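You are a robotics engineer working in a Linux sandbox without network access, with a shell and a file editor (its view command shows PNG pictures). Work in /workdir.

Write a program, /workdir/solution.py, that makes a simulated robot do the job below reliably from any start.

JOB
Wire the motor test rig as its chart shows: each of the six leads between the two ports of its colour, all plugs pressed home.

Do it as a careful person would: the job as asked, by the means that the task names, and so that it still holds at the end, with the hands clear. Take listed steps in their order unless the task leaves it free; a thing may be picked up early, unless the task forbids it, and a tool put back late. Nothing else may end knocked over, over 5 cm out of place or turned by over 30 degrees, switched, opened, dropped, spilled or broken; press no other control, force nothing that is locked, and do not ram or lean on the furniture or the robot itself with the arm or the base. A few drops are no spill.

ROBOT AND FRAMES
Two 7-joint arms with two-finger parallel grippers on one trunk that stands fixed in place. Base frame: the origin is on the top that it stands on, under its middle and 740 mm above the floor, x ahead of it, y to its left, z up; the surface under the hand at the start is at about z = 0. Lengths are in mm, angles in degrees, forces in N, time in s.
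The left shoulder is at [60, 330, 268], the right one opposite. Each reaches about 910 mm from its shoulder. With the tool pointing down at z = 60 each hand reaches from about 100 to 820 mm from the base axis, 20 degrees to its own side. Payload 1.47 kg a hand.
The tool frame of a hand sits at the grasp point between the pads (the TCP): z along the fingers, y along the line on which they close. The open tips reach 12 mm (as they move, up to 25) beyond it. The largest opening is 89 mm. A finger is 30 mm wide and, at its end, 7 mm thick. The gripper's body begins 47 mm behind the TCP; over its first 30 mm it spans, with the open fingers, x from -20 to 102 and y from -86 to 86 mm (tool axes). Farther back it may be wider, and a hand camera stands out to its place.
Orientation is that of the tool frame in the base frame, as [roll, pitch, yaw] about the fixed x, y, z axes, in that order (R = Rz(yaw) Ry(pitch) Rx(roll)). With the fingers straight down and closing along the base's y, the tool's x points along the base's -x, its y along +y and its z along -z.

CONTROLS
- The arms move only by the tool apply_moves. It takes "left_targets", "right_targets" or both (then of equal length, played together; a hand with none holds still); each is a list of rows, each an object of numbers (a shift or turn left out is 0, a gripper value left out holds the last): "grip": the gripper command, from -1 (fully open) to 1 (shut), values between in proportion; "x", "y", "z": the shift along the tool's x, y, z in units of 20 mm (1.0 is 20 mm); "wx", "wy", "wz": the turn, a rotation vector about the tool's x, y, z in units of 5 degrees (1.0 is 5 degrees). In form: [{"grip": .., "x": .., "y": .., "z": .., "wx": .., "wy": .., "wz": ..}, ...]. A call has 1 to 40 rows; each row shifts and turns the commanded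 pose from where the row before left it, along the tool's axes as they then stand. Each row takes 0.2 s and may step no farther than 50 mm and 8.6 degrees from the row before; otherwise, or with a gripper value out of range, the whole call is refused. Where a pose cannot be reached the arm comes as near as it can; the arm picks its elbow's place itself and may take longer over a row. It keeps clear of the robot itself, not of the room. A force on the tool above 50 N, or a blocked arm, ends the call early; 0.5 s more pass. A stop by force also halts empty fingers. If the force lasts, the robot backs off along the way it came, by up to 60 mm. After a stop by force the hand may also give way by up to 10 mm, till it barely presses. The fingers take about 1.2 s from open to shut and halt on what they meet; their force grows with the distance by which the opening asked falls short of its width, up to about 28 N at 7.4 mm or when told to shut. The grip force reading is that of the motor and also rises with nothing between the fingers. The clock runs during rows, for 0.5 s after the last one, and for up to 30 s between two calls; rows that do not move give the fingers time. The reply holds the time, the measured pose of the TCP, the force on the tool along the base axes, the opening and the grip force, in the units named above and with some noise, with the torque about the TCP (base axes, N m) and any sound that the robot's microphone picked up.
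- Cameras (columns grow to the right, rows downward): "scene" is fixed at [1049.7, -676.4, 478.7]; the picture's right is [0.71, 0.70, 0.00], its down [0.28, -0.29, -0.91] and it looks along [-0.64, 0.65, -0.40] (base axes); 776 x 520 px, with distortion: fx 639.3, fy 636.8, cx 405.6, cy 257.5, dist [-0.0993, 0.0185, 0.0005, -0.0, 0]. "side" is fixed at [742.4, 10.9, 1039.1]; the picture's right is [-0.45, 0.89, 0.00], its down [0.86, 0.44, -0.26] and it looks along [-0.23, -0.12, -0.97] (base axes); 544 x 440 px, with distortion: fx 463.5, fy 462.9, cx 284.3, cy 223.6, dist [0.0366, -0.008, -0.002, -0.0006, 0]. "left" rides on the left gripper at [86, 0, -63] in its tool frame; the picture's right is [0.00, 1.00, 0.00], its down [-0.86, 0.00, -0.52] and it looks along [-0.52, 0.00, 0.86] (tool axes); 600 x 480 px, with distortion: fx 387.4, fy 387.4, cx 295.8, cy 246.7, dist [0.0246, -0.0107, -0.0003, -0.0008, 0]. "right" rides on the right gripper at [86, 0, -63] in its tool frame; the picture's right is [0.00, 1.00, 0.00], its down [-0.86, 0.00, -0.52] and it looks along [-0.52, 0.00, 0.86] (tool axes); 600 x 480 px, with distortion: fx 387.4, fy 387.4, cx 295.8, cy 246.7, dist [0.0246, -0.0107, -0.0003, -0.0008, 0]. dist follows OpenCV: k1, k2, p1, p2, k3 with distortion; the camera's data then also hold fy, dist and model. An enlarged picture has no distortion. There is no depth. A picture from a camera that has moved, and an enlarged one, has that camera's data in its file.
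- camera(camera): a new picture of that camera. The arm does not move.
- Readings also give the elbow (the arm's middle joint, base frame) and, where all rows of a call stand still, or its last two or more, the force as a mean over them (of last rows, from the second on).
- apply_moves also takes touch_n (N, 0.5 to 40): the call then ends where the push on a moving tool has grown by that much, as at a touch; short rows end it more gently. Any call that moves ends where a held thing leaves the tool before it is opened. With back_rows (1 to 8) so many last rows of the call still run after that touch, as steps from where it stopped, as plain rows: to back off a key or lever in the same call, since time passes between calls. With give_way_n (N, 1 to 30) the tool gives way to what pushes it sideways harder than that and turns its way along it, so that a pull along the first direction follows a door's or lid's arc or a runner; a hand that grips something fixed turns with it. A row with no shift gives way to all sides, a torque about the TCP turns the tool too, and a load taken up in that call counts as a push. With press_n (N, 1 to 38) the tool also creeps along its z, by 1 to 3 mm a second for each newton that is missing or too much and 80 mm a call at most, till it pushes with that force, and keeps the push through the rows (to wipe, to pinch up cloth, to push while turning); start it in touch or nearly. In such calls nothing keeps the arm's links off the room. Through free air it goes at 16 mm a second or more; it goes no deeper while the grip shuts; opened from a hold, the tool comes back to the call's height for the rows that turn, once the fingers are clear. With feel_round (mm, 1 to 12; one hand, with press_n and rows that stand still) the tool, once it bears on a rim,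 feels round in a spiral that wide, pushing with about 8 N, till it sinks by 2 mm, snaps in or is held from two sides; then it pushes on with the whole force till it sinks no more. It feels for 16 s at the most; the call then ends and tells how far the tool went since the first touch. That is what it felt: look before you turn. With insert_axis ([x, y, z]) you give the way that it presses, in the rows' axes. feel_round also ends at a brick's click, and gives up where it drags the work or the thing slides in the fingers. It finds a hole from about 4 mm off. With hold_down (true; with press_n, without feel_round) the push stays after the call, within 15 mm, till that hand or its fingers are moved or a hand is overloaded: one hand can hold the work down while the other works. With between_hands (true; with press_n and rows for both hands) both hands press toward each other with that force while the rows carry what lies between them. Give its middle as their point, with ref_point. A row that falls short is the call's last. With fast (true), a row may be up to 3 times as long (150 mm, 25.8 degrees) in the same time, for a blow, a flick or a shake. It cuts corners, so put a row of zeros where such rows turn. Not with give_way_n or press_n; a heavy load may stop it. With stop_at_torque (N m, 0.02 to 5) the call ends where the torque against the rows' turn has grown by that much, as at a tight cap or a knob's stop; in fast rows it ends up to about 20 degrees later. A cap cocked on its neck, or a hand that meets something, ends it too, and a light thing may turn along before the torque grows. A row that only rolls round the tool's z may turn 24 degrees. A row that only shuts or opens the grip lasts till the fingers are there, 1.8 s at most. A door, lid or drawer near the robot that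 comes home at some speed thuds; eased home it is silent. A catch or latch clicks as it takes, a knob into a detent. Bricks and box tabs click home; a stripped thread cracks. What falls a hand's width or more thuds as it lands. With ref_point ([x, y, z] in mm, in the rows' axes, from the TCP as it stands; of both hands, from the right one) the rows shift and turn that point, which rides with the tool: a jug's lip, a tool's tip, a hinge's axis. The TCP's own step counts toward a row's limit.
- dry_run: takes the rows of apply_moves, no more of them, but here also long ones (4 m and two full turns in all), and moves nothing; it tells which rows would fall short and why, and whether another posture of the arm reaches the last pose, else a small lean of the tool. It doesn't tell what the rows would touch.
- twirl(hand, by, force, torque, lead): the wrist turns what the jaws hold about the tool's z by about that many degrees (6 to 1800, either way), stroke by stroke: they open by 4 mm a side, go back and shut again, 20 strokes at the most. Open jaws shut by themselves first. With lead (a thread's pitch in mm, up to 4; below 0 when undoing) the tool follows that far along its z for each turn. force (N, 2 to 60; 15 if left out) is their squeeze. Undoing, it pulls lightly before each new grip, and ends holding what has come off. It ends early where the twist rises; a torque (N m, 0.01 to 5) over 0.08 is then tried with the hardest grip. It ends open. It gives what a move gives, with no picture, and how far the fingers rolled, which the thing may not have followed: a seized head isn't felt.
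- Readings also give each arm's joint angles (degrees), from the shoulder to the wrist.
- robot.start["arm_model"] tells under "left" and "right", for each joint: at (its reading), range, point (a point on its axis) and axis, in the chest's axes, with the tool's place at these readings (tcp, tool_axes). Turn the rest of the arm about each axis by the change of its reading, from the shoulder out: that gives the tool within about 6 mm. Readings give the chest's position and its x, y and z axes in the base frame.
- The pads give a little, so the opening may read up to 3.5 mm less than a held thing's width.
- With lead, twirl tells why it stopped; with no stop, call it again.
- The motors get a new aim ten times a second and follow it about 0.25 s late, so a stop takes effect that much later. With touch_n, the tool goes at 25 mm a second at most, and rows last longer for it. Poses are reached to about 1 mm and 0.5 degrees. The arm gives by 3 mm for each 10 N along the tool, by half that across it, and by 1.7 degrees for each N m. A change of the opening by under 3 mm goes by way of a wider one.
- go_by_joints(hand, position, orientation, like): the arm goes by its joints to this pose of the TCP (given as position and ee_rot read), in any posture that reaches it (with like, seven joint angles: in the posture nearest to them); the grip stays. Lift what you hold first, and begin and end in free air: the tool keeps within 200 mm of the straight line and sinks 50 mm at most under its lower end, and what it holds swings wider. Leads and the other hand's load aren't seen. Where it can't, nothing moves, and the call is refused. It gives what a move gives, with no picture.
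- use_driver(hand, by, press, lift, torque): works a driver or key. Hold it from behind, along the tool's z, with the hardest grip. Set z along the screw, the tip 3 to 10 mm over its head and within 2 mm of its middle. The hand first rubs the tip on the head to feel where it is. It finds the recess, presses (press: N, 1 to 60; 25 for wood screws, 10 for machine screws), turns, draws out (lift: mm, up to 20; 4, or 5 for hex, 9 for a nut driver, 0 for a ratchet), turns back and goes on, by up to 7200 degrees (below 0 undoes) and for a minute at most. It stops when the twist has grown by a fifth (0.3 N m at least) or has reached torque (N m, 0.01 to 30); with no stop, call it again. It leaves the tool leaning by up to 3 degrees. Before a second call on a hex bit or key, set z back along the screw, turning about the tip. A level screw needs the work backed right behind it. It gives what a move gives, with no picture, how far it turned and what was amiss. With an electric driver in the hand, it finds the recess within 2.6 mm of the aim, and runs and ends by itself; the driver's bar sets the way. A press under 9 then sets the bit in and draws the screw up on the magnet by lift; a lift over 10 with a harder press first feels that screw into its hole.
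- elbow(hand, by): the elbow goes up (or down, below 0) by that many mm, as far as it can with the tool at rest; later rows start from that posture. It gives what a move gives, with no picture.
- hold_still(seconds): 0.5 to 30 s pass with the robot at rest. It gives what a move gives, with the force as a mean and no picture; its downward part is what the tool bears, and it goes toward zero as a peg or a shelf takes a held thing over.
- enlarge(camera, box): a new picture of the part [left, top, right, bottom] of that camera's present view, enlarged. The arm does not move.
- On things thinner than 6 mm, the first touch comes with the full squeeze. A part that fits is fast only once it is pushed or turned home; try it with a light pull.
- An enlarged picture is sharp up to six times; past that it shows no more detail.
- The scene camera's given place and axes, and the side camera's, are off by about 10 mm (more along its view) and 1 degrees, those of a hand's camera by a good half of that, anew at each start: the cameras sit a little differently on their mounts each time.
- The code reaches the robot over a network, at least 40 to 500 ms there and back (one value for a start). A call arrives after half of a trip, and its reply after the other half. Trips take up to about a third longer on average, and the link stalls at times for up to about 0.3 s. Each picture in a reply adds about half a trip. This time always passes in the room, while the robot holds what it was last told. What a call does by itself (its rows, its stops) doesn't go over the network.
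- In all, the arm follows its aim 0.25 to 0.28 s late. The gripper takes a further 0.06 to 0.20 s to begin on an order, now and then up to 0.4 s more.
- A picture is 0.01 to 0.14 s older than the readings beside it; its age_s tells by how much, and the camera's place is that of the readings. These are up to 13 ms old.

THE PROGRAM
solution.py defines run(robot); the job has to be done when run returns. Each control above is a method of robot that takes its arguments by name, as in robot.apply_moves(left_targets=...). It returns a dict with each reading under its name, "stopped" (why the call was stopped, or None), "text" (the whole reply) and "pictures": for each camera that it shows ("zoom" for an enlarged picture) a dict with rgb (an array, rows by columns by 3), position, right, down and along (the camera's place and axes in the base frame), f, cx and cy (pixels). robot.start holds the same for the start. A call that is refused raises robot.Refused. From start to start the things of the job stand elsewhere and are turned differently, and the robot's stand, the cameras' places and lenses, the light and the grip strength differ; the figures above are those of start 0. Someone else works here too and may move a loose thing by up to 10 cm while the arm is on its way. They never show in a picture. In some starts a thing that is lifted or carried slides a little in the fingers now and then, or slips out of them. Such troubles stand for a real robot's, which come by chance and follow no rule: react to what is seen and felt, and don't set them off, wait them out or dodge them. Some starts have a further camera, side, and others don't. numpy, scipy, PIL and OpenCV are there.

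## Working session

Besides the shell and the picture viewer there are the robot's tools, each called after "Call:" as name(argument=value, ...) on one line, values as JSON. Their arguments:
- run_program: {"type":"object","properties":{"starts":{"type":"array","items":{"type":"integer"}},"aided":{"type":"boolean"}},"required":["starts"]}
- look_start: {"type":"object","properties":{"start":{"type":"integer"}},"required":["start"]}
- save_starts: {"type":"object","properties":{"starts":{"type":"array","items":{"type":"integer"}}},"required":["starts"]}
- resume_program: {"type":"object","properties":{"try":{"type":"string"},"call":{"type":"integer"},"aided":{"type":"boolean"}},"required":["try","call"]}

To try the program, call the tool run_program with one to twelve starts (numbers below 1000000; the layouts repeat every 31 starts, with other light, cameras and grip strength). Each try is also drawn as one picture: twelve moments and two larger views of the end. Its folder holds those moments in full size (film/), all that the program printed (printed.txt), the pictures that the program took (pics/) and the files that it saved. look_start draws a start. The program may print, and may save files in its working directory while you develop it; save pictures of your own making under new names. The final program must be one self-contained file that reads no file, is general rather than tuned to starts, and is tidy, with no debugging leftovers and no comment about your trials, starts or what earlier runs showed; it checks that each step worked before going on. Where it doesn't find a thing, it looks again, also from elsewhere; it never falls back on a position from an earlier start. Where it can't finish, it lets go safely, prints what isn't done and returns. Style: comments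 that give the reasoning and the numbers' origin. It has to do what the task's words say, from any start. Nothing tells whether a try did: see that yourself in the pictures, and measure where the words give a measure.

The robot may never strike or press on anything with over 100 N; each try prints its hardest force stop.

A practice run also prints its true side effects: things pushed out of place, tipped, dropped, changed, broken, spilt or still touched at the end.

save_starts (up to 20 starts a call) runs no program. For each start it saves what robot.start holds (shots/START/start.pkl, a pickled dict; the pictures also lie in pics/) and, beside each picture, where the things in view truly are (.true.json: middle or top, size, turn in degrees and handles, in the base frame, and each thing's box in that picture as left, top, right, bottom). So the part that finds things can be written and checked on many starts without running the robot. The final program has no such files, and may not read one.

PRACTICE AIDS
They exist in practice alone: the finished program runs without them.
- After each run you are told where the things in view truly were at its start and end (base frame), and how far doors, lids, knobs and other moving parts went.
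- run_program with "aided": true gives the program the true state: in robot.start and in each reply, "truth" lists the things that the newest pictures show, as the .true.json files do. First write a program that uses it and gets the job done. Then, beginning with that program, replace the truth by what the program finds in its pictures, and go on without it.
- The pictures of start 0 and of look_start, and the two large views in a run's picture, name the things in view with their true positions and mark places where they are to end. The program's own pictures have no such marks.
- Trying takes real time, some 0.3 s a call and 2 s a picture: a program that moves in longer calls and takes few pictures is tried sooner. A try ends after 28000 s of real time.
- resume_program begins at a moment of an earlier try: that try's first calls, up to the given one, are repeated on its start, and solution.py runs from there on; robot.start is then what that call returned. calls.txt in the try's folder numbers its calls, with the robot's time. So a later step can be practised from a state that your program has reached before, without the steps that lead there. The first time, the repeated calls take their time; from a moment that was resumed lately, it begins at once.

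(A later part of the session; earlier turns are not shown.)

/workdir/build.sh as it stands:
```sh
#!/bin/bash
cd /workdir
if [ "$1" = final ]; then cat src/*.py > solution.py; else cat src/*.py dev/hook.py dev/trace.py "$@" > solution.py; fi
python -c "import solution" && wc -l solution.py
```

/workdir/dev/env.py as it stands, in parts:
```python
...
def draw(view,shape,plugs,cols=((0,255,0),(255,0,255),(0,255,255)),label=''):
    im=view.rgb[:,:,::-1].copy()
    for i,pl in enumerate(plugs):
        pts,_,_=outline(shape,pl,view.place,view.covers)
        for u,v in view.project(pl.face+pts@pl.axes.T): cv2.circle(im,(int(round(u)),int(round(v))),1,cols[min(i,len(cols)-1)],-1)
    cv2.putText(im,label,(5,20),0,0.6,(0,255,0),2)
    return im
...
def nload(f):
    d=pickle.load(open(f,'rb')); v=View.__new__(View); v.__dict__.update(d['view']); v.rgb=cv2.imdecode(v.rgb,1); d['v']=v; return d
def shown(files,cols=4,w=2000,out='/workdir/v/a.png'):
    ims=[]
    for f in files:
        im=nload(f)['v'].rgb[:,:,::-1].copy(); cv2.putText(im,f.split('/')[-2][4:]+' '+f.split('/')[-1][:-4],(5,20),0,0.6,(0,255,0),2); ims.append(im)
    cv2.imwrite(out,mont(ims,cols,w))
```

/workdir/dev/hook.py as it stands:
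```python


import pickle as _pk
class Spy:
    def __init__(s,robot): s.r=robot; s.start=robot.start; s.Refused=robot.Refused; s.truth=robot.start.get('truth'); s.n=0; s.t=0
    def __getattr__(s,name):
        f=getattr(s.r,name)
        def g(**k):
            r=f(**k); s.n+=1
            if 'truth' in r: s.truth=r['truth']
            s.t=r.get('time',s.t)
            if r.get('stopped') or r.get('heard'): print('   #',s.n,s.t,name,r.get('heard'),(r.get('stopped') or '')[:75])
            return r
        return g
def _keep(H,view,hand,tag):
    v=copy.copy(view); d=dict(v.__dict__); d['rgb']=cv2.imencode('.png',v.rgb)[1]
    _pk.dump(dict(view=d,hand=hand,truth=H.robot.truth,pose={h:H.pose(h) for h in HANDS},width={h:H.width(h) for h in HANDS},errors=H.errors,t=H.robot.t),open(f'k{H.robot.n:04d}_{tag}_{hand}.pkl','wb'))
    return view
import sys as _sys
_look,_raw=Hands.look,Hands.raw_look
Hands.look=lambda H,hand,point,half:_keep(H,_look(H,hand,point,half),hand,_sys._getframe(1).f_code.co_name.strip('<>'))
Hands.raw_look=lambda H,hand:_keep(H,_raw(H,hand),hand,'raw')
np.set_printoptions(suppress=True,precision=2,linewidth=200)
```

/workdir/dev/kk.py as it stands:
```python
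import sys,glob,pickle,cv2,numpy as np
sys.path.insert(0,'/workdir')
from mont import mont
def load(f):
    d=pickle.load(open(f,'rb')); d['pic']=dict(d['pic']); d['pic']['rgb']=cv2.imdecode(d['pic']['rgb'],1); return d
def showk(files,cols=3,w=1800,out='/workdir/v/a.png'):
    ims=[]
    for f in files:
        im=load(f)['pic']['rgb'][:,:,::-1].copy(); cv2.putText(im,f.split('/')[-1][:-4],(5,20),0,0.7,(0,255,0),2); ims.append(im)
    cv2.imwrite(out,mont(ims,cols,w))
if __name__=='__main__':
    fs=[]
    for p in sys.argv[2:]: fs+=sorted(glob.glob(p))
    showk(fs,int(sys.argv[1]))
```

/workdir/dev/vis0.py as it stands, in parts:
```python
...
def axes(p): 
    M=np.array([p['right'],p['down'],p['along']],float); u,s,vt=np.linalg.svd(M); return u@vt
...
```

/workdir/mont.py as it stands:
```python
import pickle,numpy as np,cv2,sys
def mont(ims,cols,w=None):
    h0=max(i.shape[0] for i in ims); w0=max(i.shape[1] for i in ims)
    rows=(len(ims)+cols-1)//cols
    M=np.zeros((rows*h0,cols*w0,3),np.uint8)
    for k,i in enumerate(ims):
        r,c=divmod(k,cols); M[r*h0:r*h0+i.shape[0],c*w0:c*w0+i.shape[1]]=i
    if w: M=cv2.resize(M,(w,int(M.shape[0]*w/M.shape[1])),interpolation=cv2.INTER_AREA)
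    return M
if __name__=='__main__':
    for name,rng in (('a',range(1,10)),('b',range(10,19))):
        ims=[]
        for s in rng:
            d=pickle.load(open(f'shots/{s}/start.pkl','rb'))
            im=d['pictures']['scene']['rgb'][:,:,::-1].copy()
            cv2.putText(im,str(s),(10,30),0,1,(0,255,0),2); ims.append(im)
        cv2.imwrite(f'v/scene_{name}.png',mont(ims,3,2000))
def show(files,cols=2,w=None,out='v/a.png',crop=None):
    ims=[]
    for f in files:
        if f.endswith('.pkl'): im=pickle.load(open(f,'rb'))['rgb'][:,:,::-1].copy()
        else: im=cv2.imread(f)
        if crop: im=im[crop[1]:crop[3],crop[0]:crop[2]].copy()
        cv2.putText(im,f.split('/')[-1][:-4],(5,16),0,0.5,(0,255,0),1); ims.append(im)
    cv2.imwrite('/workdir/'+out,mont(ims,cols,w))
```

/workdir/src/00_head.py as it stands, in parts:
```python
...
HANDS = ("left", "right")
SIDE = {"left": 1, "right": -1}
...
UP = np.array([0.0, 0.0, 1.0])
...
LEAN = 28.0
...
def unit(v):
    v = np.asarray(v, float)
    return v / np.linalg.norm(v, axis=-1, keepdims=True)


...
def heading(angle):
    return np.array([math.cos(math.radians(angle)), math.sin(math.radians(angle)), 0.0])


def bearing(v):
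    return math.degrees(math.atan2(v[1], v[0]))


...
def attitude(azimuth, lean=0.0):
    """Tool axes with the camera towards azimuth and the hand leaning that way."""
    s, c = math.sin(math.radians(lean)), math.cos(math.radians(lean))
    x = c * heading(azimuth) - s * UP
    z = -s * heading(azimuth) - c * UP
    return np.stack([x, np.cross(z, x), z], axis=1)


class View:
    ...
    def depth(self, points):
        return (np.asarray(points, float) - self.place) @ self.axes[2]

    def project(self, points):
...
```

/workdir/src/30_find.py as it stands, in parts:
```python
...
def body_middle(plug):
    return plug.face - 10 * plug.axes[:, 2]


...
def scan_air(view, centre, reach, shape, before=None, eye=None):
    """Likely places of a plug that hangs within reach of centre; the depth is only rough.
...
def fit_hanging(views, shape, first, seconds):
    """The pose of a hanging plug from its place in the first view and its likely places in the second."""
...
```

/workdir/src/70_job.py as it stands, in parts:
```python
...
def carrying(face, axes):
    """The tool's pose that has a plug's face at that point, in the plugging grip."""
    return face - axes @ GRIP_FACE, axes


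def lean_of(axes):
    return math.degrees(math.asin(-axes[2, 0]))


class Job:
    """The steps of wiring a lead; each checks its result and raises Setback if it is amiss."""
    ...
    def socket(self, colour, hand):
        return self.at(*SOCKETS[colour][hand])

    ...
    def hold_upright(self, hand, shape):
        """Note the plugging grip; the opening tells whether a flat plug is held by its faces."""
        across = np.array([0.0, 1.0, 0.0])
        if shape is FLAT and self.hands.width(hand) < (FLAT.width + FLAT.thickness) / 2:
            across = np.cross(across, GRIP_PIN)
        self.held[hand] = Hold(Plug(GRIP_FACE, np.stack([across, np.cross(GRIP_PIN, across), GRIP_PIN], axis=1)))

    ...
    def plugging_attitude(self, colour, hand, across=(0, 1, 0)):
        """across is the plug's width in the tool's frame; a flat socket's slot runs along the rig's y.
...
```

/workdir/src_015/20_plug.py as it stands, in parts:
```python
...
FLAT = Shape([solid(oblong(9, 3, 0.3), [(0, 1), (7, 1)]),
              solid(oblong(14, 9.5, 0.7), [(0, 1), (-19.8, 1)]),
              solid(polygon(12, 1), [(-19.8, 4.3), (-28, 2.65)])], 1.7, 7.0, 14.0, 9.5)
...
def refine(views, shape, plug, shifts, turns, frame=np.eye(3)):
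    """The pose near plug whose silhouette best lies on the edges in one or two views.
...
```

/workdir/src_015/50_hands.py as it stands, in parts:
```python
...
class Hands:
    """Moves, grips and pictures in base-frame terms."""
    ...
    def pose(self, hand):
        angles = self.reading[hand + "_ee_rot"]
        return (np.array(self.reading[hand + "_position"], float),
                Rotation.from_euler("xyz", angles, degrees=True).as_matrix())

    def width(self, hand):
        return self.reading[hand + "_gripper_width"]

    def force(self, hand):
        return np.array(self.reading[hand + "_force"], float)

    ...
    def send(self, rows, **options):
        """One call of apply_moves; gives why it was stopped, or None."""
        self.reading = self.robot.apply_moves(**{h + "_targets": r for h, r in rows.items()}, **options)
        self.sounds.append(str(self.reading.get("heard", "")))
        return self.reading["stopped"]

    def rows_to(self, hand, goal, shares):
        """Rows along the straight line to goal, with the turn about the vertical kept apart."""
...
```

```bash
cd /workdir && awk '/inspect ->/{f=1} f' runs/018_start76/printed.txt | grep -v '^\.\.\.' | grep -vE "seen_home.*True|>> .*grip_standing" | cut -c1-140 | head -130
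```

```text
   537 inspect -> [] 
>> 537 890.8 press_again black left elb 545 551
   543 close_on left  -> True 12.4
   # 548 910.9 apply_moves None stopped in row 1 (left hand): the force on the tool changed by as much as w
black lead: the way to the standing plug is barred
>> 550 915.0 put_down black elb 522 560
>> 552 917.3 press_again black right elb 522 560
   557 close_on right  -> True 12.8
   # 558 931.2 apply_moves None stopped in row 7 (right hand): the force on the tool changed by as much as 
   566 close_on right  -> True 12.7
   # 567 940.3 apply_moves None stopped in row 6 (right hand): the force on the tool changed by as much as 
   574 close_on right  -> True 13.1
   # 575 949.3 apply_moves None stopped in row 7 (right hand): the force on the tool changed by as much as 
   577 press_home black right 422 -> False 
   SEATED black right [-0.2 -0.1  3.2] [ 0.  -0.6  0.4] 951.1
>> 580 954.4 put_down black elb 558 549
>> 582 957.0 press_again blue left elb 558 552
   588 close_on left  -> True 12.5
   # 589 971.2 apply_moves None stopped in row 6 (left hand): the force on the tool changed by as much as w
   597 close_on left  -> True 12.5
   # 598 980.5 apply_moves None stopped in row 7 (left hand): the force on the tool changed by as much as w
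   604 close_on left  -> True 12.3
   # 605 988.5 apply_moves None stopped in row 6 (left hand): the force on the tool changed by as much as w
   607 press_home blue left 453 -> False 
   SEATED blue left [ 0.4 -0.5  3.9] [ 2.4 -0.4 -0.1] 990.3
>> 610 993.7 put_down blue elb 561 562
>> 612 996.2 press_again blue right elb 563 562
   618 close_on right  -> True 13.2
   # 619 1010.5 apply_moves None stopped in row 6 (right hand): the force on the tool changed by as much as 
   627 close_on right  -> True 13.1
   # 628 1019.8 apply_moves None stopped in row 7 (right hand): the force on the tool changed by as much as 
   636 close_on right  -> True 13.0
   # 637 1029.3 apply_moves None stopped in row 7 (right hand): the force on the tool changed by as much as 
   639 press_home blue right 483 -> False 
   SEATED blue right [0.4 1.  3.6] [-1.7 -2.1  2. ] 1031.1
>> 642 1034.5 put_down blue elb 557 557
>> 644 1037.0 press_again orange left elb 557 557
   650 close_on left  -> True 13.1
   # 651 1051.6 apply_moves None stopped in row 6 (left hand): the force on the tool changed by as much as w
   656 close_on left  -> True 13.2
   # 657 1058.5 apply_moves None stopped in row 7 (left hand): the force on the tool changed by as much as w
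   663 close_on left  -> True 13.2
   # 664 1066.7 apply_moves None stopped in row 7 (left hand): the force on the tool changed by as much as w
   666 press_home orange left 515 -> False 
   SEATED orange left [ 0.3 -0.5  3.6] [ 5.5 -1.9  0.6] 1068.5
>> 669 1072.3 put_down orange elb 546 559
>> 671 1074.8 press_again orange right elb 548 559
   678 close_on right  -> True 12.4
   # 679 1090.0 apply_moves None stopped in row 7 (right hand): the force on the tool changed by as much as 
   686 close_on right  -> True 12.6
   # 687 1098.6 apply_moves None stopped in row 7 (right hand): the force on the tool changed by as much as 
   694 close_on right  -> True 12.3
   # 695 1107.1 apply_moves None stopped in row 7 (right hand): the force on the tool changed by as much as 
   697 press_home orange right 543 -> False 
   SEATED orange right [0.5 0.2 4. ] [-1.3  0.2  3. ] 1109.1
>> 700 1112.6 put_down orange elb 557 539
>> 702 1115.2 press_again red left elb 557 539
   707 close_on left  -> True 11.9
   # 712 1134.0 apply_moves None stopped in row 1 (left hand): the force on the tool changed by as much as w
red lead: the way to the standing plug is barred
>> 714 1138.2 put_down red elb 532 559
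>> 716 1140.7 press_again red right elb 532 559
   721 close_on right  -> True 13.1
   # 722 1154.2 apply_moves None stopped in row 7 (right hand): the force on the tool changed by as much as 
   728 close_on right  -> True 13.5
   # 733 1167.0 apply_moves None stopped in row 1 (right hand): the force on the tool changed by as much as 
red lead: the way to the standing plug is barred
>> 735 1171.2 put_down red elb 557 559
>> 737 1173.5 press_again yellow left elb 557 560
   744 close_on left  -> True 13.5
   # 745 1188.9 apply_moves None stopped in row 7 (left hand): the force on the tool changed by as much as w
   752 close_on left  -> True 13.4
   # 753 1197.6 apply_moves None stopped in row 6 (left hand): the force on the tool changed by as much as w
   759 close_on left  -> True 13.3
   # 760 1205.3 apply_moves None stopped in row 7 (left hand): the force on the tool changed by as much as w
   762 press_home yellow left 609 -> False 
   SEATED yellow left [ 0.4 -0.1  4.3] [2.6 0.  1.1] 1207.2
>> 765 1210.7 put_down yellow elb 555 561
>> 767 1213.2 press_again yellow right elb 555 561
   772 close_on right  -> True 12.3
   # 773 1226.7 apply_moves None stopped in row 7 (right hand): the force on the tool changed by as much as 
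   779 close_on right  -> True 12.3
   # 780 1234.2 apply_moves None stopped in row 7 (right hand): the force on the tool changed by as much as 
   788 close_on right  -> True 12.4
   # 789 1243.6 apply_moves None stopped in row 7 (right hand): the force on the tool changed by as much as 
   791 press_home yellow right 637 -> False 
   SEATED yellow right [0.7 0.  4.5] [-2.8  0.9  1.3] 1245.4
>> 794 1249.4 put_down yellow elb 557 546
>> 796 1251.9 pick white elb 557 552
   802 spot right white [ 478.8 -353.     6. ] 140 [6] -> [rightP([ 527.4 -237.1    4.1] pin[ 0.   -1.    0.05] w0 s0.60)] 
   807 spot right white [ 288.8 -353.7    6. ] 120 [6] -> [] 
   811 spot left white [476.8 247.    6. ] 140 [6] -> [leftP([421.6 253.1  16.6] pin[-0.31  0.91  0.28] w-170 s0.65), leftP([491.4 262.1  13
   816 spot left white [286.8 246.3   6. ] 120 [6] -> [] 
white lead: the plug is not where it seemed to be
>> 821 1277.3 pick white elb 562 558
   827 spot right white [ 478.8 -353.     6. ] 140 [6] -> [] 
   831 spot left white [476.8 247.    6. ] 140 [6] -> [leftP([422.3 232.5  -6.1] pin[ 0.32 -0.91 -0.26] w14 s0.77), leftP([491.  261.3   7.9
white lead: the plug is not where it seemed to be
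>> 836 1298.6 pick white elb 552 560
   842 spot right white [ 478.8 -353.     6. ] 140 [6] -> [rightP([ 527.6 -238.7    8.7] pin[ 0.01 -0.99  0.17] w0 s0.63)] 
   844 spot left white [476.8 247.    6. ] 140 [6] -> [leftP([425.1 235.3   4.3] pin[ 0.31 -0.91 -0.28] w16 s0.86)] 
   847 look_down_on white leftP([425.1 235.3   4.3] pin[ 0.31 -0.91 -0.28] w16 s0.86) -> P([426.8 234.6   9.1] pin[ 0.31 -0.92 -0.23] w13 s0
   848 cable_grip white left P([426.8 234.6   9.1] pin[ 0.31 -0.92 -0.23] w13 s0.82) -> (array([415.09, 274.99,   9.87]), 81.70811962543655)
   849 way_into_the_open left P([426.8 234.6   9.1] pin[ 0.31 -0.92 -0.23] w13 s0.82) -> [35.  0.  0.] 
   # 854 1327.4 apply_moves None stopped in row 10 (left hand): the force on the tool changed by as much as 
   tug grip 0.0 [414.5 274.6  32.4] 82
   tug grip 14.0 [414.5 274.6  32.5] 82
   858 tug white left P([426.8 234.6   9.1] pin[ 0.31 -0.92 -0.23] w13 s0.82) -> True 
>> 858 1332.5 pick white elb 556 559
   864 spot right white [ 478.8 -353.     6. ] 140 [6] -> [rightP([ 527.6 -239.4   10.5] pin[ 0.02 -0.98  0.21] w0 s0.64), rightP([ 527.1 -2
   867 spot left white [476.8 247.    6. ] 140 [6] -> [leftP([425.6 231.1  -0. ] pin[ 0.21 -0.95 -0.23] w12 s0.81), leftP([497.4 260.9   1.2
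   870 look_down_on white leftP([497.4 260.9   1.2] pin[-0.99 -0.1   0.04] w-82 s0.87) -> P([498.2 260.6   7.2] pin[-0.99 -0.1   0.09] w-82 
   871 cable_grip white left P([498.2 260.6   7.2] pin[-0.99 -0.1   0.09] w-82 s0.64) -> (array([537.87, 264.88,   3.68]), 7.520991467256778
   872 way_into_the_open left P([498.2 260.6   7.2] pin[-0.99 -0.1   0.09] w-82 s0.64) -> [  0. -35.   0.] 
   # 876 1356.8 apply_moves None stopped in row 10 (left hand): the force on the tool changed by as much as 
   tug grip 0.0 [536.1 264.8  33.7] 7
   tug grip 14.3 [536.2 264.8  34.1] 7
   880 tug white left P([498.2 260.6   7.2] pin[-0.99 -0.1   0.09] w-82 s0.64) -> True 
>> 880 1361.7 pick white elb 520 559
   886 spot right white [ 478.8 -353.     6. ] 140 [6] -> [] 
   891 spot left white [476.8 247.    6. ] 140 [6] -> [leftP([423.3 230.   -3.3] pin[ 0.19 -0.93 -0.31] w11 s0.79), leftP([497.1 253.9   8.8
   894 look_down_on white leftP([497.  252.7   5.3] pin[-0.99 -0.09  0.1 ] w-85 s0.75) -> P([497.1 253.8   8.4] pin[-0.98 -0.06  0.18] w-88 
   # 899 1384.8 apply_moves None stopped in row 12 (left hand): the force on the tool changed by as much as 
   900 straddle left 1.822855802459718 -> None (array([497.9, 254. ,   1.3]), 21.0)
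   901 close_on left  -> True 9.9
>> 903 1391.3 hand_over white left elb 554 561
   911 present white left  55 -> P([420.2 273.7 174.3] pin[-0.48  0.34 -0.81] w110 s0.63) 
   919 present white left  -47.79784245977828 -> P([515.3 201.4 174.8] pin[ 0.4   0.43 -0.81] w5 s0.74) 
   925 close_on right  -> True 14.2
>> 925 1445.5 drop_end left elb 545 486
```

```bash
cd /workdir && awk '/pick white/{f=1} /inspect ->/{exit} f' runs/018_start76/printed.txt | grep -vE "seen_home|spot|force on the tool" | cut -c1-170 | head -60; echo ...; awk '/>> 925/{f=1} f' runs/018_start76/printed.txt | grep -vE "seen_home|spot|force on the tool|^\.\.\." | cut -c1-200 | head -40
```

```text
>> 405 575.0 pick white elb 543 508
   FORCED REAR
white lead: the plug is not where it seemed to be
>> 417 593.7 pick white elb 558 520
   423 look_down_on white rightP([ 552.3 -368.1    3.4] pin[ 1.   -0.05 -0.  ] w87 s0.87) -> P([ 552.2 -368.2    4.2] pin[ 1.   -0.05 -0.  ] w87 s0.83) 
   427 straddle right 0 -> None (array([ 543.8, -367.7,    1.1]), 20.7)
   428 close_on right  -> True 13.9
>> 430 616.2 hand_over white right elb 558 566
   438 present white right  -25 -> P([ 434.9 -329.3  148.1] pin[ 0.02 -0.02 -1.  ] w-5 s0.79) 
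   443 close_on left  -> True 13.6
>> 443 646.5 drop_end right elb 437 564
>> 446 649.6 hand_over white left elb 447 563
   454 present white left  15 -> P([ 452.1 -264.1   84.7] pin[-0.08  0.28 -0.96] w14 s0.72) 
   460 close_on right  -> True 14.0
>> 460 681.0 plug_in white right elb 483 544
white lead: a plug slipped out of the fingers
>> 466 694.3 hand_over white left elb 518 476
white lead: the hanging plug was not seen
>> 478 737.9 hand_over white left elb 406 538
white lead: the hanging plug was not seen
>> 490 779.6 hand_over white left elb 455 543
   498 present white left  15 -> P([ 450.6 -244.4   85. ] pin[-0.    0.59 -0.81] w10 s0.71) 
   502 close_on right  -> True 13.9
>> 502 807.4 plug_in white right elb 482 519
white lead: a plug slipped out of the fingers
>> 507 817.0 hand_over white left elb 506 450
white lead: the hanging plug was not seen
>> 519 859.1 put_down white elb 407 538
...
>> 925 1445.5 drop_end left elb 545 486
>> 928 1448.6 hand_over white right elb 545 491
   938 present white right  15 -> P([482.9 141.5  98.1] pin[-0.09 -0.88 -0.47] w4 s0.72) 
   # 939 1485.9 apply_moves None stopped in row 2 (left hand): the arm was blocked (upper arm on something o
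   GO FAIL left [467. 226. 110.] off [ 51.9 -27.   18.3] [-34.3 -61.  -32.7] [119.4, -64.2, -95.0, 110.4, -38.5, 73.0, 93.7]
white lead: stopped in row 2 (left hand): the arm was blocked (upper arm on something outside); the commanded pose is now the measured one
>> 941 1489.3 hand_over white right elb 420 500
   # 942 1491.0 apply_moves None stopped in row 7 (left hand): the arm was blocked (upper arm on something o
   GO FAIL right [449. 120. 236.] off [ 8.2 -1.3  6. ] [2.1 0.2 7. ] [21.0, 20.4, 27.4, 93.9, 4.0, 59.5, 122.1]
   GO FAIL left [597. 232. 197.] off [-19.1  -7.6   7.9] [ 3.9 -0.2  7.3] [140.0, -63.3, -96.6, 74.6, -37.1, 103.0, 66.8]
white lead: stopped in row 7 (left hand): the arm was blocked (upper arm on something outside); the commanded pose is now the measured one
>> 945 1494.1 put_down white elb 398 525
   962 inspect -> [] 
>> 962 1524.7 pick white elb 458 554
   973 look_down_on white rightP([ 513.4 -338.6    4.8] pin[-0.91 -0.41  0.04] w-66 s0.88) -> P([ 513.4 -338.6    5.2] pin[-0.91 -0.41 -0.  ] w-66 s0.86) 
   978 straddle right 0.4469288101207427 -> None (array([ 520.6, -334.1,    0. ]), 20.9)
   979 close_on right  -> True 14.6
>> 981 1553.2 hand_over white right elb 437 551
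   GO FAIL left [ 429. -219.  193.] off [-0.2 13.5 16.3] [-0.1  0.3 -0.3] [175.6, -44.1, -109.8, 101.1, -42.4, 40.1, 175.3]
white lead: a pose was out of reach
>> 986 1563.4 hand_over white right elb 468 555
   GO FAIL left [ 429. -219.  193.] off [-0.1 13.9 12.9] [-0.5  0.5 -0.1] [175.3, -44.8, -109.7, 101.3, -42.8, 39.8, 175.4]
white lead: a pose was out of reach
>> 991 1568.9 hand_over white right elb 469 558
   GO FAIL left [ 429. -219.  193.] off [-0.7 14.1 16.6] [-0.2  0.1 -0.2] [175.7, -43.6, -110.2, 101.1, -41.6, 40.0, 174.9]
white lead: a pose was out of reach
>> 996 1574.7 hand_over white right elb 473 550
   GO FAIL left [ 429. -219.  193.] off [-1.7 13.5 12.4] [-0.5  0.4 -0.4] [175.7, -44.1, -110.3, 101.5, -41.9, 39.4, 174.8]
white lead: a pose was out of reach
>> 1001 1580.2 hand_over white right elb 469 557
   GO FAIL left [ 429. -219.  193.] off [-0.2 14.8 13.9] [-0.3  0.4 -0.3] [175.1, -44.5, -109.5, 101.5, -42.9, 39.8, 175.4]
white lead: a pose was out of reach
>> 1006 1585.6 hand_over white right elb 466 560
   GO FAIL left [ 429. -219.  193.] off [-2.3 15.1 17.1] [-0.6  0.2 -0.2] [175.2, -43.7, -109.6, 101.4, -41.4, 40.2, 174.8]
white lead: a pose was out of reach
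>> 1011 1591.4 put_down white elb 471 554
   1028 inspect -> [] 
Not done: the white lead's left plug is not in its socket.
Not done: the white lead's right plug is not in its socket.
lowest elbows {'left': 391.7, 'right': 449.2} time 1627.5
```

```bash
cd /workdir && awk '/pick white/{f=1} /inspect ->/{exit} f' runs/018_start102/printed.txt | grep -vE "seen_home|spot|force on the tool" | cut -c1-170 | head -40; grep -A9 "FORCED" runs/018_start79/printed.txt | grep -E "present|close_on" | cut -c1-150;  grep -A9 "FORCED" runs/018_start76/printed.txt | grep -E "present" | cut -c1-150; echo;  awk '/press_again white left/{f=1} f' runs/018_start79/printed.txt | cut -c1-140 | head -24
```

```text
>> 387 604.9 pick white elb 547 499
   FORCED REAR
white lead: the plug is not where it seemed to be
>> 447 678.8 pick white elb 554 511
   453 look_down_on white rightP([ 540.1 -293.4    2.1] pin[ 1.   -0.04  0.03] w88 s0.88) -> P([ 540.6 -293.6    3.5] pin[ 1.   -0.04 -0.02] w88 s0.81) 
   457 straddle right 0 -> None (array([ 531.1, -293.3,    1. ]), 20.4)
   458 close_on right  -> True 13.9
>> 460 703.4 hand_over white right elb 550 564
   468 present white right  -25 -> P([ 429.1 -279.1  147. ] pin[-0.07 -0.01 -1.  ] w8 s0.76) 
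   478 present white right  -45.36856282755315 -> P([ 422.1 -274.7  147.1] pin[-0.06 -0.   -1.  ] w-17 s0.68) 
   484 close_on left  -> True 13.9
>> 484 775.5 drop_end right elb 466 550
>> 487 779.1 hand_over white left elb 471 552
white lead: the hanging plug was not seen
>> 499 824.3 hand_over white left elb 509 548
white lead: the hanging plug was not seen
>> 511 867.3 hand_over white left elb 466 549
   519 present white left  0 -> P([ 457.4 -206.1   82. ] pin[ 0.02  0.31 -0.95] w-22 s0.64) 
   523 close_on right  -> True 13.9
>> 523 899.7 plug_in white right elb 495 563
   527 measure white right -> P([509.2 -14.1  62.7] pin[ 0.01 -0.   -1.  ] w-86 s0.73) inhand [-1.3  0.4  1.8] [ 0.01  0.   -0.  ]
   # 531 918.2 apply_moves snap stopped in row 10 (right hand): it sank and bears again, or is held from tw
   531 enter white right -> None (np.float64(-0.8), array([0.3, 0. , 0.8]))
   534 press_home white right 366 -> True 
   SEATED white right [-0.3 -0.3 -0.8] [-5.2 -5.9 14.9] 921.8
>> 538 927.5 plug_in white left elb 507 450
   541 measure white left -> P([522.8 108.8  63.1] pin[ 0.03  0.01 -1.  ] w-93 s0.61) inhand [-1.3  0.   0.4] [ 0.02 -0.01 -0.01]
   546 enter white left -> None (np.float64(5.2), array([1.9, 1.4, 6.7]))
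   # 547 941.9 apply_moves snap 
   549 press_home white left 380 -> True 
   SEATED white left [-0.  -0.4  0.6] [-4.2  3.3 18.3] 944.0
   225 close_on right  -> True 12.5
   235 present black right  0 -> P([ 439.1 -310.9  159.9] pin[ 0.01  0.06 -1.  ] w20 s0.87) 
   241 close_on left  -> True 12.3
   313 close_on left  -> False 0.0
   206 present black right  0 -> P([ 440.9 -307.1  156.8] pin[ 0.01  0.06 -1.  ] w20 s0.88) 
   279 present yellow left  0 -> P([444.4 198.8 160.4] pin[-0.02 -0.03 -1.  ] w-14 s0.81) 
   353 present orange left  0 -> P([442.8 194.7 159.6] pin[-0.02 -0.04 -1.  ] w24 s0.80) 
   438 present white right  -25 -> P([ 434.9 -329.3  148.1] pin[ 0.02 -0.02 -1.  ] w-5 s0.79) 

>> 728 1272.2 press_again white left elb 549 559
>> 730 1278.7 grip_standing white left 4 elb 407 558
   732 close_on left  -> True 13.9
   # 733 1286.5 apply_moves None stopped in row 7 (left hand): the force on the tool changed by as much as w
>> 736 1290.1 grip_standing white left 4 elb 413 558
   740 close_on left  -> True 14.2
   # 741 1297.3 apply_moves None stopped in row 7 (left hand): the force on the tool changed by as much as w
>> 744 1301.5 grip_standing white left 4 elb 417 558
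   747 close_on left  -> True 13.8
   # 748 1307.6 apply_moves None stopped in row 7 (left hand): the force on the tool changed by as much as w
   750 press_home white left 598 -> False 
   SEATED white left [ 0.6 -0.   3.8] [2.5 0.5 2.1] 1310.0
>> 753 1314.3 put_down white elb 447 558
>> 755 1317.4 press_again white right elb 450 558
>> 757 1321.9 grip_standing white right 4 elb 550 442
   762 close_on right  -> True 14.1
   # 763 1333.1 apply_moves None stopped in row 7 (right hand): the force on the tool changed by as much as 
>> 766 1337.1 grip_standing white right 4 elb 550 447
   769 close_on right  -> True 13.9
   # 770 1342.9 apply_moves None stopped in row 7 (right hand): the force on the tool changed by as much as 
>> 773 1346.8 grip_standing white right 4 elb 550 448
   777 close_on right  -> True 14.3
   # 778 1353.9 apply_moves None stopped in row 7 (right hand): the force on the tool changed by as much as 
   780 press_home white right 628 -> False 
```

```bash
cd /workdir && cat dev/t_hang.py; python - <<'EOF'
import re,glob
out=[]
for f in sorted(glob.glob('runs/01[578]_start*/printed.txt')):
    L=open(f).read().split('\n'); last=None
    for l in L:
        m=re.match(r'>> (\d+) \S+ hand_over (\w+) (\w+)',l)
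        if m: last=m
        if 'hanging plug was not seen' in l:
            n=int(last[1]); d=f.rsplit('/',1)[0]
            ks=[k for k in sorted(glob.glob(d+'/k*present*')) if n<int(k.split('/k')[1][:4])<=n+12]
            print(d,last[2],last[3],[k.split('/k')[1][:4] for k in ks]); out.append(ks)
import pickle; pickle.dump(out,open('v/unseen.pkl','wb'))
EOF
python -c "
exec(open('dev/env.py').read())
o=pickle.load(open('v/unseen.pkl','rb'))
shown([k for ks in o for k in ks[1:3]],6,2000)"
```

```text
exec(open('/workdir/dev/env.py').read())
import re
def hangs(run):
    """(colour, before, first, [seconds]) from a run's folder"""
    txt=open(run+'/printed.txt').read()
    marks=[(int(m[1]),m[2],m[3]) for m in re.finditer(r'>> (\d+) \S+ hand_over (\w+) (\w+)',txt)]
    files=sorted(glob.glob(run+'/k*present*.pkl')); num=lambda f:int(f.split('/k')[-1][:4])
    for i,(n,c,h) in enumerate(marks):
        end=marks[i+1][0] if i+1<len(marks) else 1e9
        fs=[f for f in files if n<num(f)<=end]
        if len(fs)>=3: yield c,h,fs
if __name__=='__main__':
  for run in sys.argv[2:]:
    rig,_=pickle.load(open(run+'/rig.pkl','rb'))
    for c,h,fs in hangs(run):
        if sys.argv[1]!='all' and c!=sys.argv[1]: continue
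        ds=[nload(f) for f in fs]; shape=SHAPES[c]; tk=OTHER[h]
        p,R=ds[1]['pose'][tk]; face=p+R@(np.array([8,0,25.3])+np.array([.469,0,.883])*6.8); place=face-80*heading(bearing(R[:,0]))
        t=time.time(); seen=scan_air(ds[1]['v'],place+UP*8,62,shape,before=ds[0]['v'])
        out=[]
        for d in ds[2:4]:
            views=[ds[1]['v'],d['v']]; g=seen[0]
            pl=fit_hanging(views,shape,g,scan_air(views[1],body_middle(g),40,shape,eye=views[0].place)); out.append(f'{(pl.face-place).round(0)} w{bearing(pl.axes[:,0]):.0f} s{pl.score:.2f}')
        print(run[-7:],fs[0][-22:-4],c,'first',(seen[0].face-place).round(0),[round(float(s.score),2) for s in seen],out,f'{time.time()-t:.1f}s',flush=True)
runs/015_start71 white left ['0394', '0397', '0399', '0401']
runs/017_start45 white left ['0527', '0530', '0532', '0534']
runs/017_start47 white left ['0408', '0411', '0413', '0415']
runs/017_start57 white right ['0396', '0399', '0401', '0403']
runs/018_start102 white left ['0490', '0493', '0495', '0497']
runs/018_start102 white left ['0502', '0505', '0507', '0509']
runs/018_start76 white left ['0469', '0472', '0474', '0476']
runs/018_start76 white left ['0481', '0484', '0486', '0488']
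runs/018_start76 white left ['0510', '0513', '0515', '0517']
```

View /workdir/v/a.png

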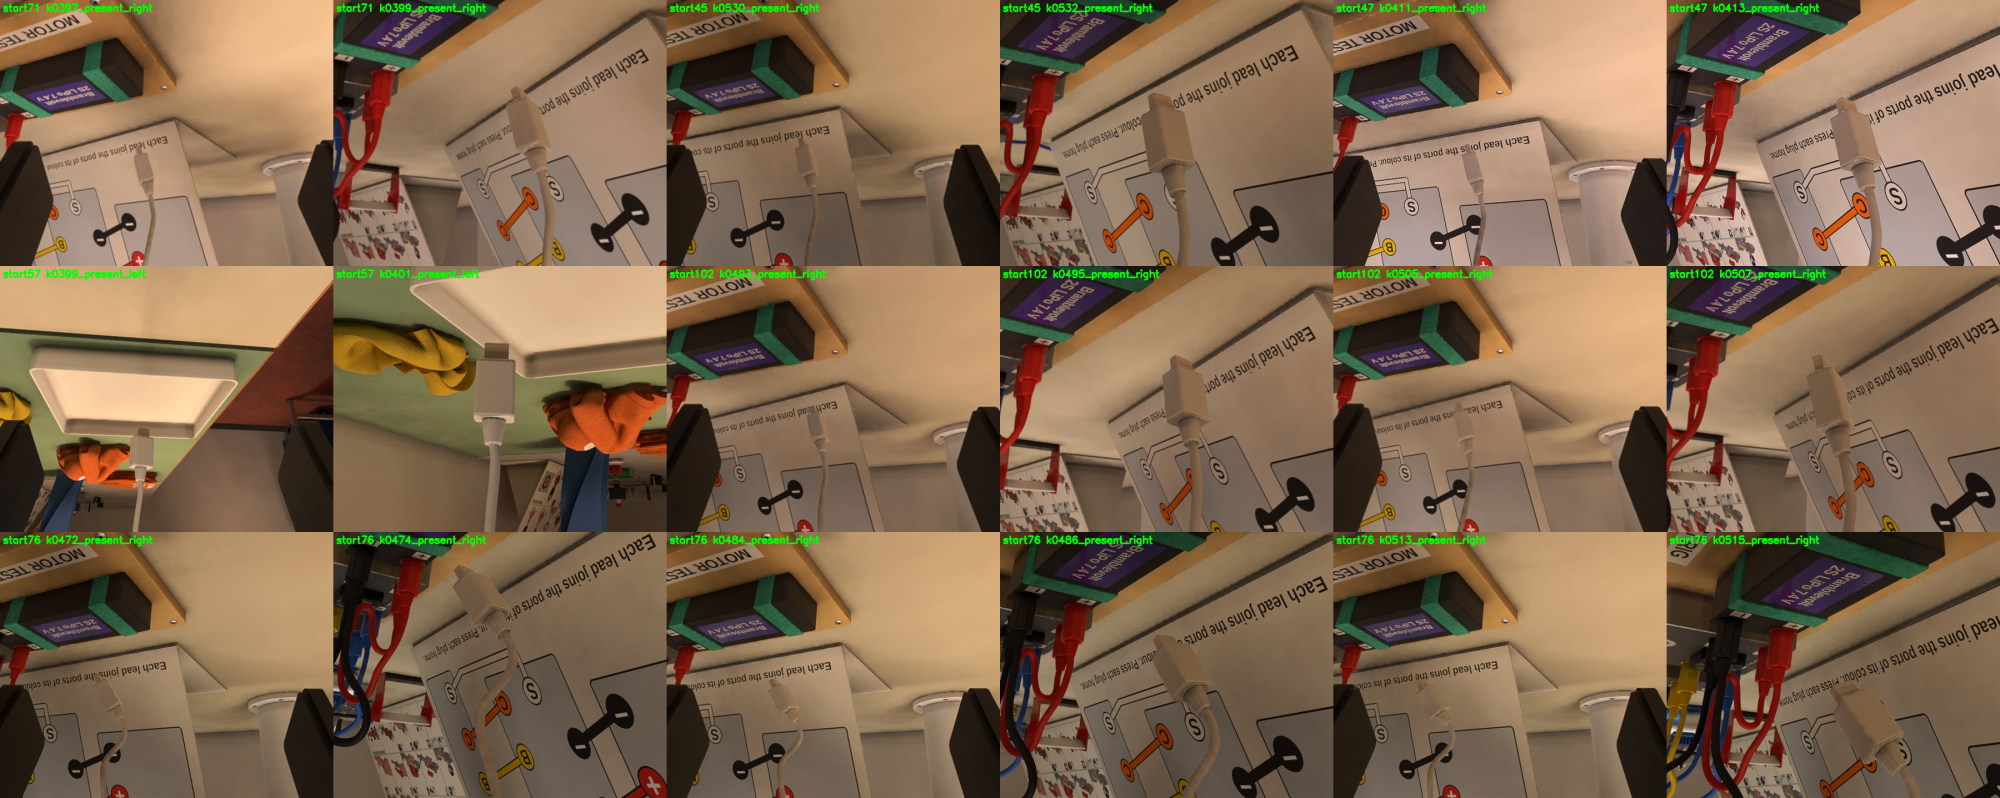

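```bash
cd /workdir && cat > dev/t_unseen.py <<'EOF'
exec(open('dev/env.py').read())
o=pickle.load(open('v/unseen.pkl','rb')); ims=[]
def crop(v,pl,label):
    im=draw(v,FLAT,[pl]); u,w=v.project(body_middle(pl)); r=int(28*v.focal[0]/v.depth(pl.face))
    im=cv2.resize(cv2.getRectSubPix(im,(2*r,2*r),(float(u),float(w))),(330,330)); cv2.putText(im,label,(5,20),0,.6,(0,255,0),2); return im
for fs in o:
    ds=[nload(f) for f in fs]; shape=FLAT; tk=ds[1]['hand']
    p,R=ds[1]['pose'][tk]; face=p+R@(np.array([8,0,25.3])+np.array([.469,0,.883])*6.8); place=face-80*heading(bearing(R[:,0]))
    seen=scan_air(ds[1]['v'],place+UP*8,62,shape,before=ds[0]['v']); out=[]
    for k,d in enumerate(ds[2:4]):
        views=[ds[1]['v'],d['v']]; g=seen[k]
        sight = unit(body_middle(g) - views[0].place); g = g._replace(face=g.face - 0.5 * ((g.face - place) @ sight) * sight)
        sec=scan_air(views[1],body_middle(g),40,shape,eye=views[0].place)
        pl=fit_hanging(views,shape,g,sec); out.append(f'{(pl.face-place).round(0)} w{bearing(pl.axes[:,0]):.0f} s{pl.score:.2f} ({[round(float(refine([v],shape,pl,(.1,.1,.1),(.1,.1,.1)).score),2) for v in views]})')
        if k==0: ims+=[crop(v,pl,f'{fs[0][9:18]} {pl.score:.2f}') for v in views]
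    print(fs[0][9:24],[round(float(s.score),2) for s in seen],*out,flush=True)
cv2.imwrite('v/a.png',mont(ims,6,1980))
EOF
python dev/t_unseen.py
```

```text
start71/k0394_p [0.41, 0.29, 0.27, 0.27] [-25.  32. -18.] w152 s0.67 ([0.71, 0.67]) [-19.  25. -12.] w-2 s0.45 ([0.62, 0.4])
start45/k0527_p [0.41, 0.32, 0.29, 0.27] [-14.  27. -21.] w169 s0.56 ([0.56, 0.81]) [-14.  28. -21.] w171 s0.56 ([0.56, 0.73])
start47/k0408_p [0.35, 0.3, 0.29, 0.28] [-15.  27. -22.] w164 s0.73 ([0.71, 0.78]) [-14.  27. -22.] w165 s0.70 ([0.7, 0.78])
start57/k0396_p [0.42, 0.38, 0.38, 0.38] [-13.  17.  21.] w16 s0.40 ([0.37, 0.36]) [-12. -30. -10.] w88 s0.50 ([0.51, 0.53])
start102/k0490_ [0.34, 0.28, 0.27, 0.24] [-33.  35. -25.] w70 s0.47 ([0.42, 0.44]) [-13.  19. -11.] w7 s0.35 ([0.4, 0.3])
start102/k0502_ [0.31, 0.31, 0.29, 0.26] [-12.  33. -20.] w146 s0.56 ([0.58, 0.7]) [-13.  34. -21.] w145 s0.56 ([0.57, 0.68])
start76/k0469_p [0.28, 0.28, 0.26, 0.25] [43. 20. -0.] w161 s0.37 ([0.37, 0.39]) [71. -7. 20.] w84 s0.45 ([0.42, 0.46])
start76/k0481_p [0.3, 0.29, 0.27, 0.26] [20. 24. -4.] w36 s0.38 ([0.39, 0.49]) [32. 13. 12.] w83 s0.46 ([0.42, 0.43])
start76/k0510_p [0.28, 0.27, 0.25, 0.25] [-2. 44.  5.] w41 s0.35 ([0.41, 0.35]) [29. 22. 22.] w77 s0.46 ([0.52, 0.46])
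```

View /workdir/v/a.png

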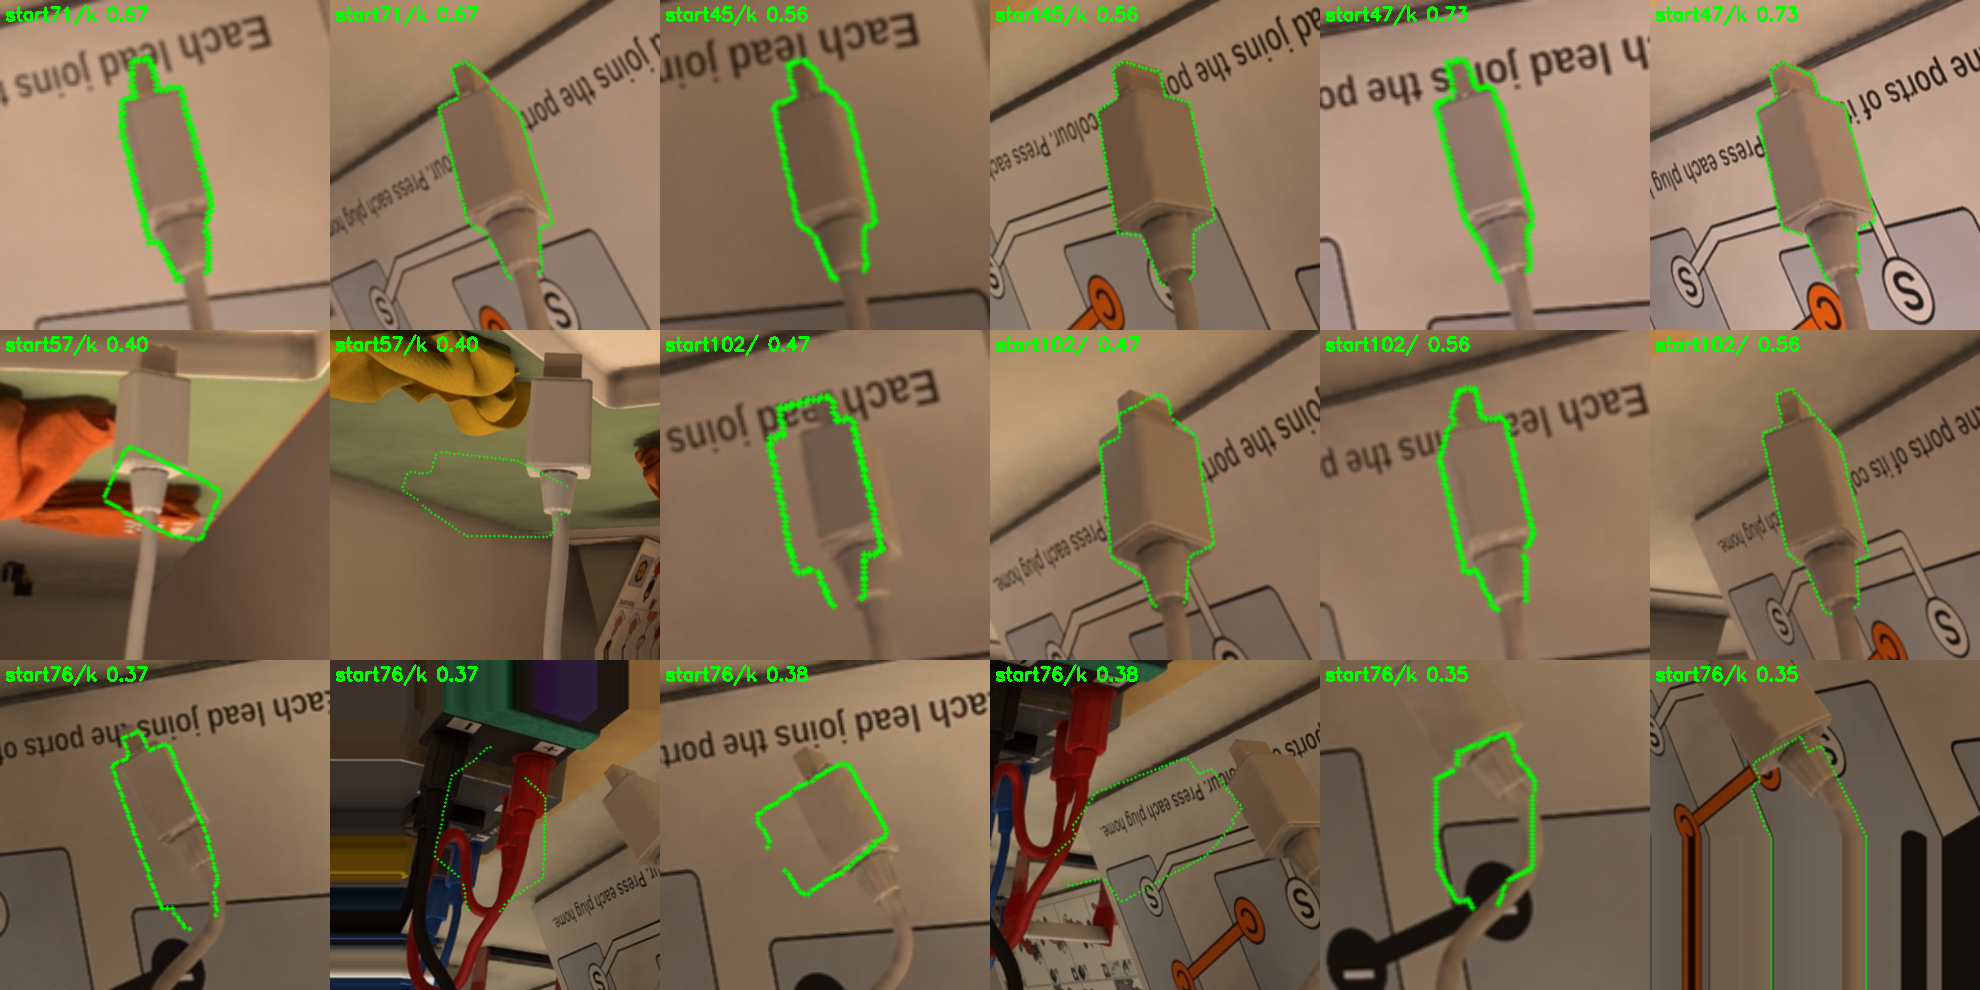

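```bash
cd /workdir && sed -n '459,467p;501,508p' runs/018_start76/calls.txt | tr '\n' ';'; head -1 runs/018_start76/printed.txt; cat > dev/peek.py <<'EOF'
def run(robot):
    R=Spy(robot); H=Hands(R); J=Job(H,np.array([447.7,-22.26,0.14]))
    def snap(tag):
        for h in HANDS: print(tag,h,H.pose(h)[0],round(bearing(H.pose(h)[1][:,0])),round(lean_of(H.pose(h)[1])),H.force(h),H.width(h),H.reading[h+'_joint angles'])
        im=R.enlarge(camera='scene',box=[230,130,590,400])['pictures']['zoom']['rgb']; cv2.imwrite(tag+'.png',im[:,:,::-1])
    for h in HANDS: J.hold_upright(h,FLAT)
    snap('s0')
    hand,other='right','left'; socket=J.socket('white',hand)
    axes=J.plugging_attitude('white',hand,J.held[hand].plug.axes[:,0]); above,watching=socket+UP*31,attitude(45*SIDE[other],LEAN)
    beside=socket+[12,110*SIDE[other],60]; over=np.array([25,0,100])
    goals={hand:carrying(above+over,axes),other:carrying(beside+over,watching)}
    n=20; sh=(1-np.cos(np.pi*np.arange(1,n+1)/n))/2
    rows={h:H.rows_to(h,g,sh) for h,g in goals.items()}
    for i in range(5):
        H.send({h:r[4*i:4*i+4] for h,r in rows.items()}); snap(f's{i+1}')
EOF
./build.sh dev/peek.py
```

```text
459 679.5 s apply_moves;460 681.0 s apply_moves;461 685.4 s apply_moves;462 687.2 s apply_moves;463 688.8 s hold_still;464 689.9 s apply_moves;465 692.1 s apply_moves;466 694.3 s apply_moves;467 698.2 s apply_moves;501 805.9 s apply_moves;502 807.4 s apply_moves;503 812.2 s apply_moves;504 813.8 s hold_still;505 814.9 s apply_moves;506 815.9 s apply_moves;507 817.0 s apply_moves;508 820.6 s apply_moves;RIG [447.71 -21.14   0.19] {'left': array([ 1.76, -7.06, -4.52,  0.1 , -0.21, -0.26,  0.12]), 'right': array([ 5.37, -2.6 ,  1.21,  0.32, -0.1 ,  0.97,  0.3 ])}
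1625 solution.py
```

Call:
resume_program(try="runs/018_start76", call=460)

```text
start 76: the program ran to its end; ended at 690 s after 13 calls; force stops 0; side effects: rig white lead b is still touched; rig white lead is still touched; picture: runs/019_start76/film.png
truly, at the start (base frame, mm): red lead middle [412.0, -303.0, 3.0]; red plug middle [520.0, -326.0, 6.0], turned -102.0 degrees; red plug middle [304.0, -280.0, 6.0], turned 78.0 degrees; black lead middle [415.0, -402.0, 3.0]; black plug middle [525.0, -401.0, 6.0], turned -89.0 degrees; black plug middle [304.0, -403.0, 6.0], turned 91.0 degrees; blue lead middle [405.0, 190.0, 3.0]; blue plug middle [514.0, 175.0, 6.0], turned -98.0 degrees; blue plug middle [296.0, 206.0, 6.0], turned 82.0 degrees; yellow lead middle [436.0, 300.0, 3.0]; yellow plug middle [547.0, 296.0, 6.0], turned -92.0 degrees; yellow plug middle [326.0, 305.0, 6.0], turned 88.0 degrees; orange lead middle [455.0, 242.0, 3.0]; orange plug middle [565.0, 235.0, 6.0], turned -93.0 degrees; orange plug middle [344.0, 248.0, 6.0], turned 87.0 degrees; sensor lead middle [434.0, -362.0, 3.0]
truly, at the end (base frame, mm): red lead middle [469.0, -105.0, 82.0]; red plug middle [463.0, -137.0, 45.0], turned -169.0 degrees; red plug middle [450.0, -89.0, 42.0], turned 13.0 degrees; black lead middle [490.0, -119.0, 103.0]; black plug middle [482.0, -89.0, 42.0], turned 13.0 degrees; black plug middle [493.0, -137.0, 45.0], turned -162.0 degrees; blue lead middle [447.0, 26.0, 98.0]; blue plug middle [436.0, 57.0, 40.0], turned 20.0 degrees; blue plug middle [448.0, -21.0, 42.0], turned 178.0 degrees; yellow lead middle [477.0, 24.0, 99.0]; yellow plug middle [478.0, -21.0, 42.0], turned 167.0 degrees; yellow plug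 middle [464.0, 57.0, 40.0], turned 0.0 degrees; orange lead middle [506.0, 25.0, 98.0]; orange plug middle [508.0, -21.0, 42.0], turned 166.0 degrees; orange plug middle [492.0, 57.0, 40.0], turned 1.0 degrees; sensor lead middle [530.0, -24.0, 205.0]
s0 left [ 451.  -226.4  258.5] 85 15 [-0.8 -0.7  0.1] 14.0 [55.6, 33.8, -5.8, 69.0, 14.7, 66.9, 131.5]
s0 right [ 455.3 -277.9  115.1] -76 45 [-0.6  0.3  0.5] 14.2 [-12.7, 11.9, 0.0, 127.8, 41.8, 70.5, 37.9]
s1 left [ 458.1 -200.2  255.3] 81 16 [-0.9  0.6  0.2] 14.0 [52.7, 30.1, -4.9, 75.2, 16.3, 65.3, 124.1]
s1 right [ 463.3 -258.1  122.3] -69 43 [0.3 0.2 0.1] 14.2 [-10.4, 13.9, 1.8, 122.9, 37.7, 73.0, 38.8]
s2 left [ 484.5 -130.7  249.4] 71 19 [-0.2 -0.7  0.1] 14.0 [44.0, 24.1, -3.3, 84.9, 21.4, 64.9, 103.8]
s2 right [ 484.3 -202.6  144. ] -50 39 [0.8 0.5 0.1] 14.2 [-4.1, 19.2, 6.4, 110.0, 28.4, 79.0, 39.4]
s3 left [514.9 -45.6 237.4] 59 23 [-0.7 -0.4  0.1] 14.0 [33.5, 22.4, -3.0, 88.5, 25.9, 71.0, 80.7]
s3 right [ 510.6 -137.8  170.3] -26 34 [ 0.   0.7 -0.3] 14.2 [3.9, 28.1, 11.2, 90.6, 16.6, 88.2, 36.8]
s4 left [538.9  21.8 231.6] 49 27 [ 0.3  0.  -0.5] 14.0 [25.4, 25.4, -3.4, 84.4, 26.8, 80.7, 64.2]
s4 right [532.  -84.3 189.8] -7 30 [0.6 0.4 0.8] 14.2 [11.5, 38.0, 14.3, 70.9, 6.8, 97.6, 31.4]
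s5 left [548.3  49.  228.6] 45 28 [ 0.4 -1.  -1.1] 14.0 [22.3, 27.4, -3.6, 81.7, 26.4, 84.7, 58.5]
s5 right [539.7 -63.7 197.9] 0 28 [-0.7  0.2  1.6] 2.8 [14.7, 42.0, 15.2, 62.6, 3.3, 101.3, 28.3]
```

```bash
cd /workdir && python -c "
exec(open('dev/env.py').read())
cv2.imwrite('v/a.png',mont([cv2.imread(f'runs/019_start76/s{i}.png') for i in range(6)],3,1950))"
```

```text
(no output)
```

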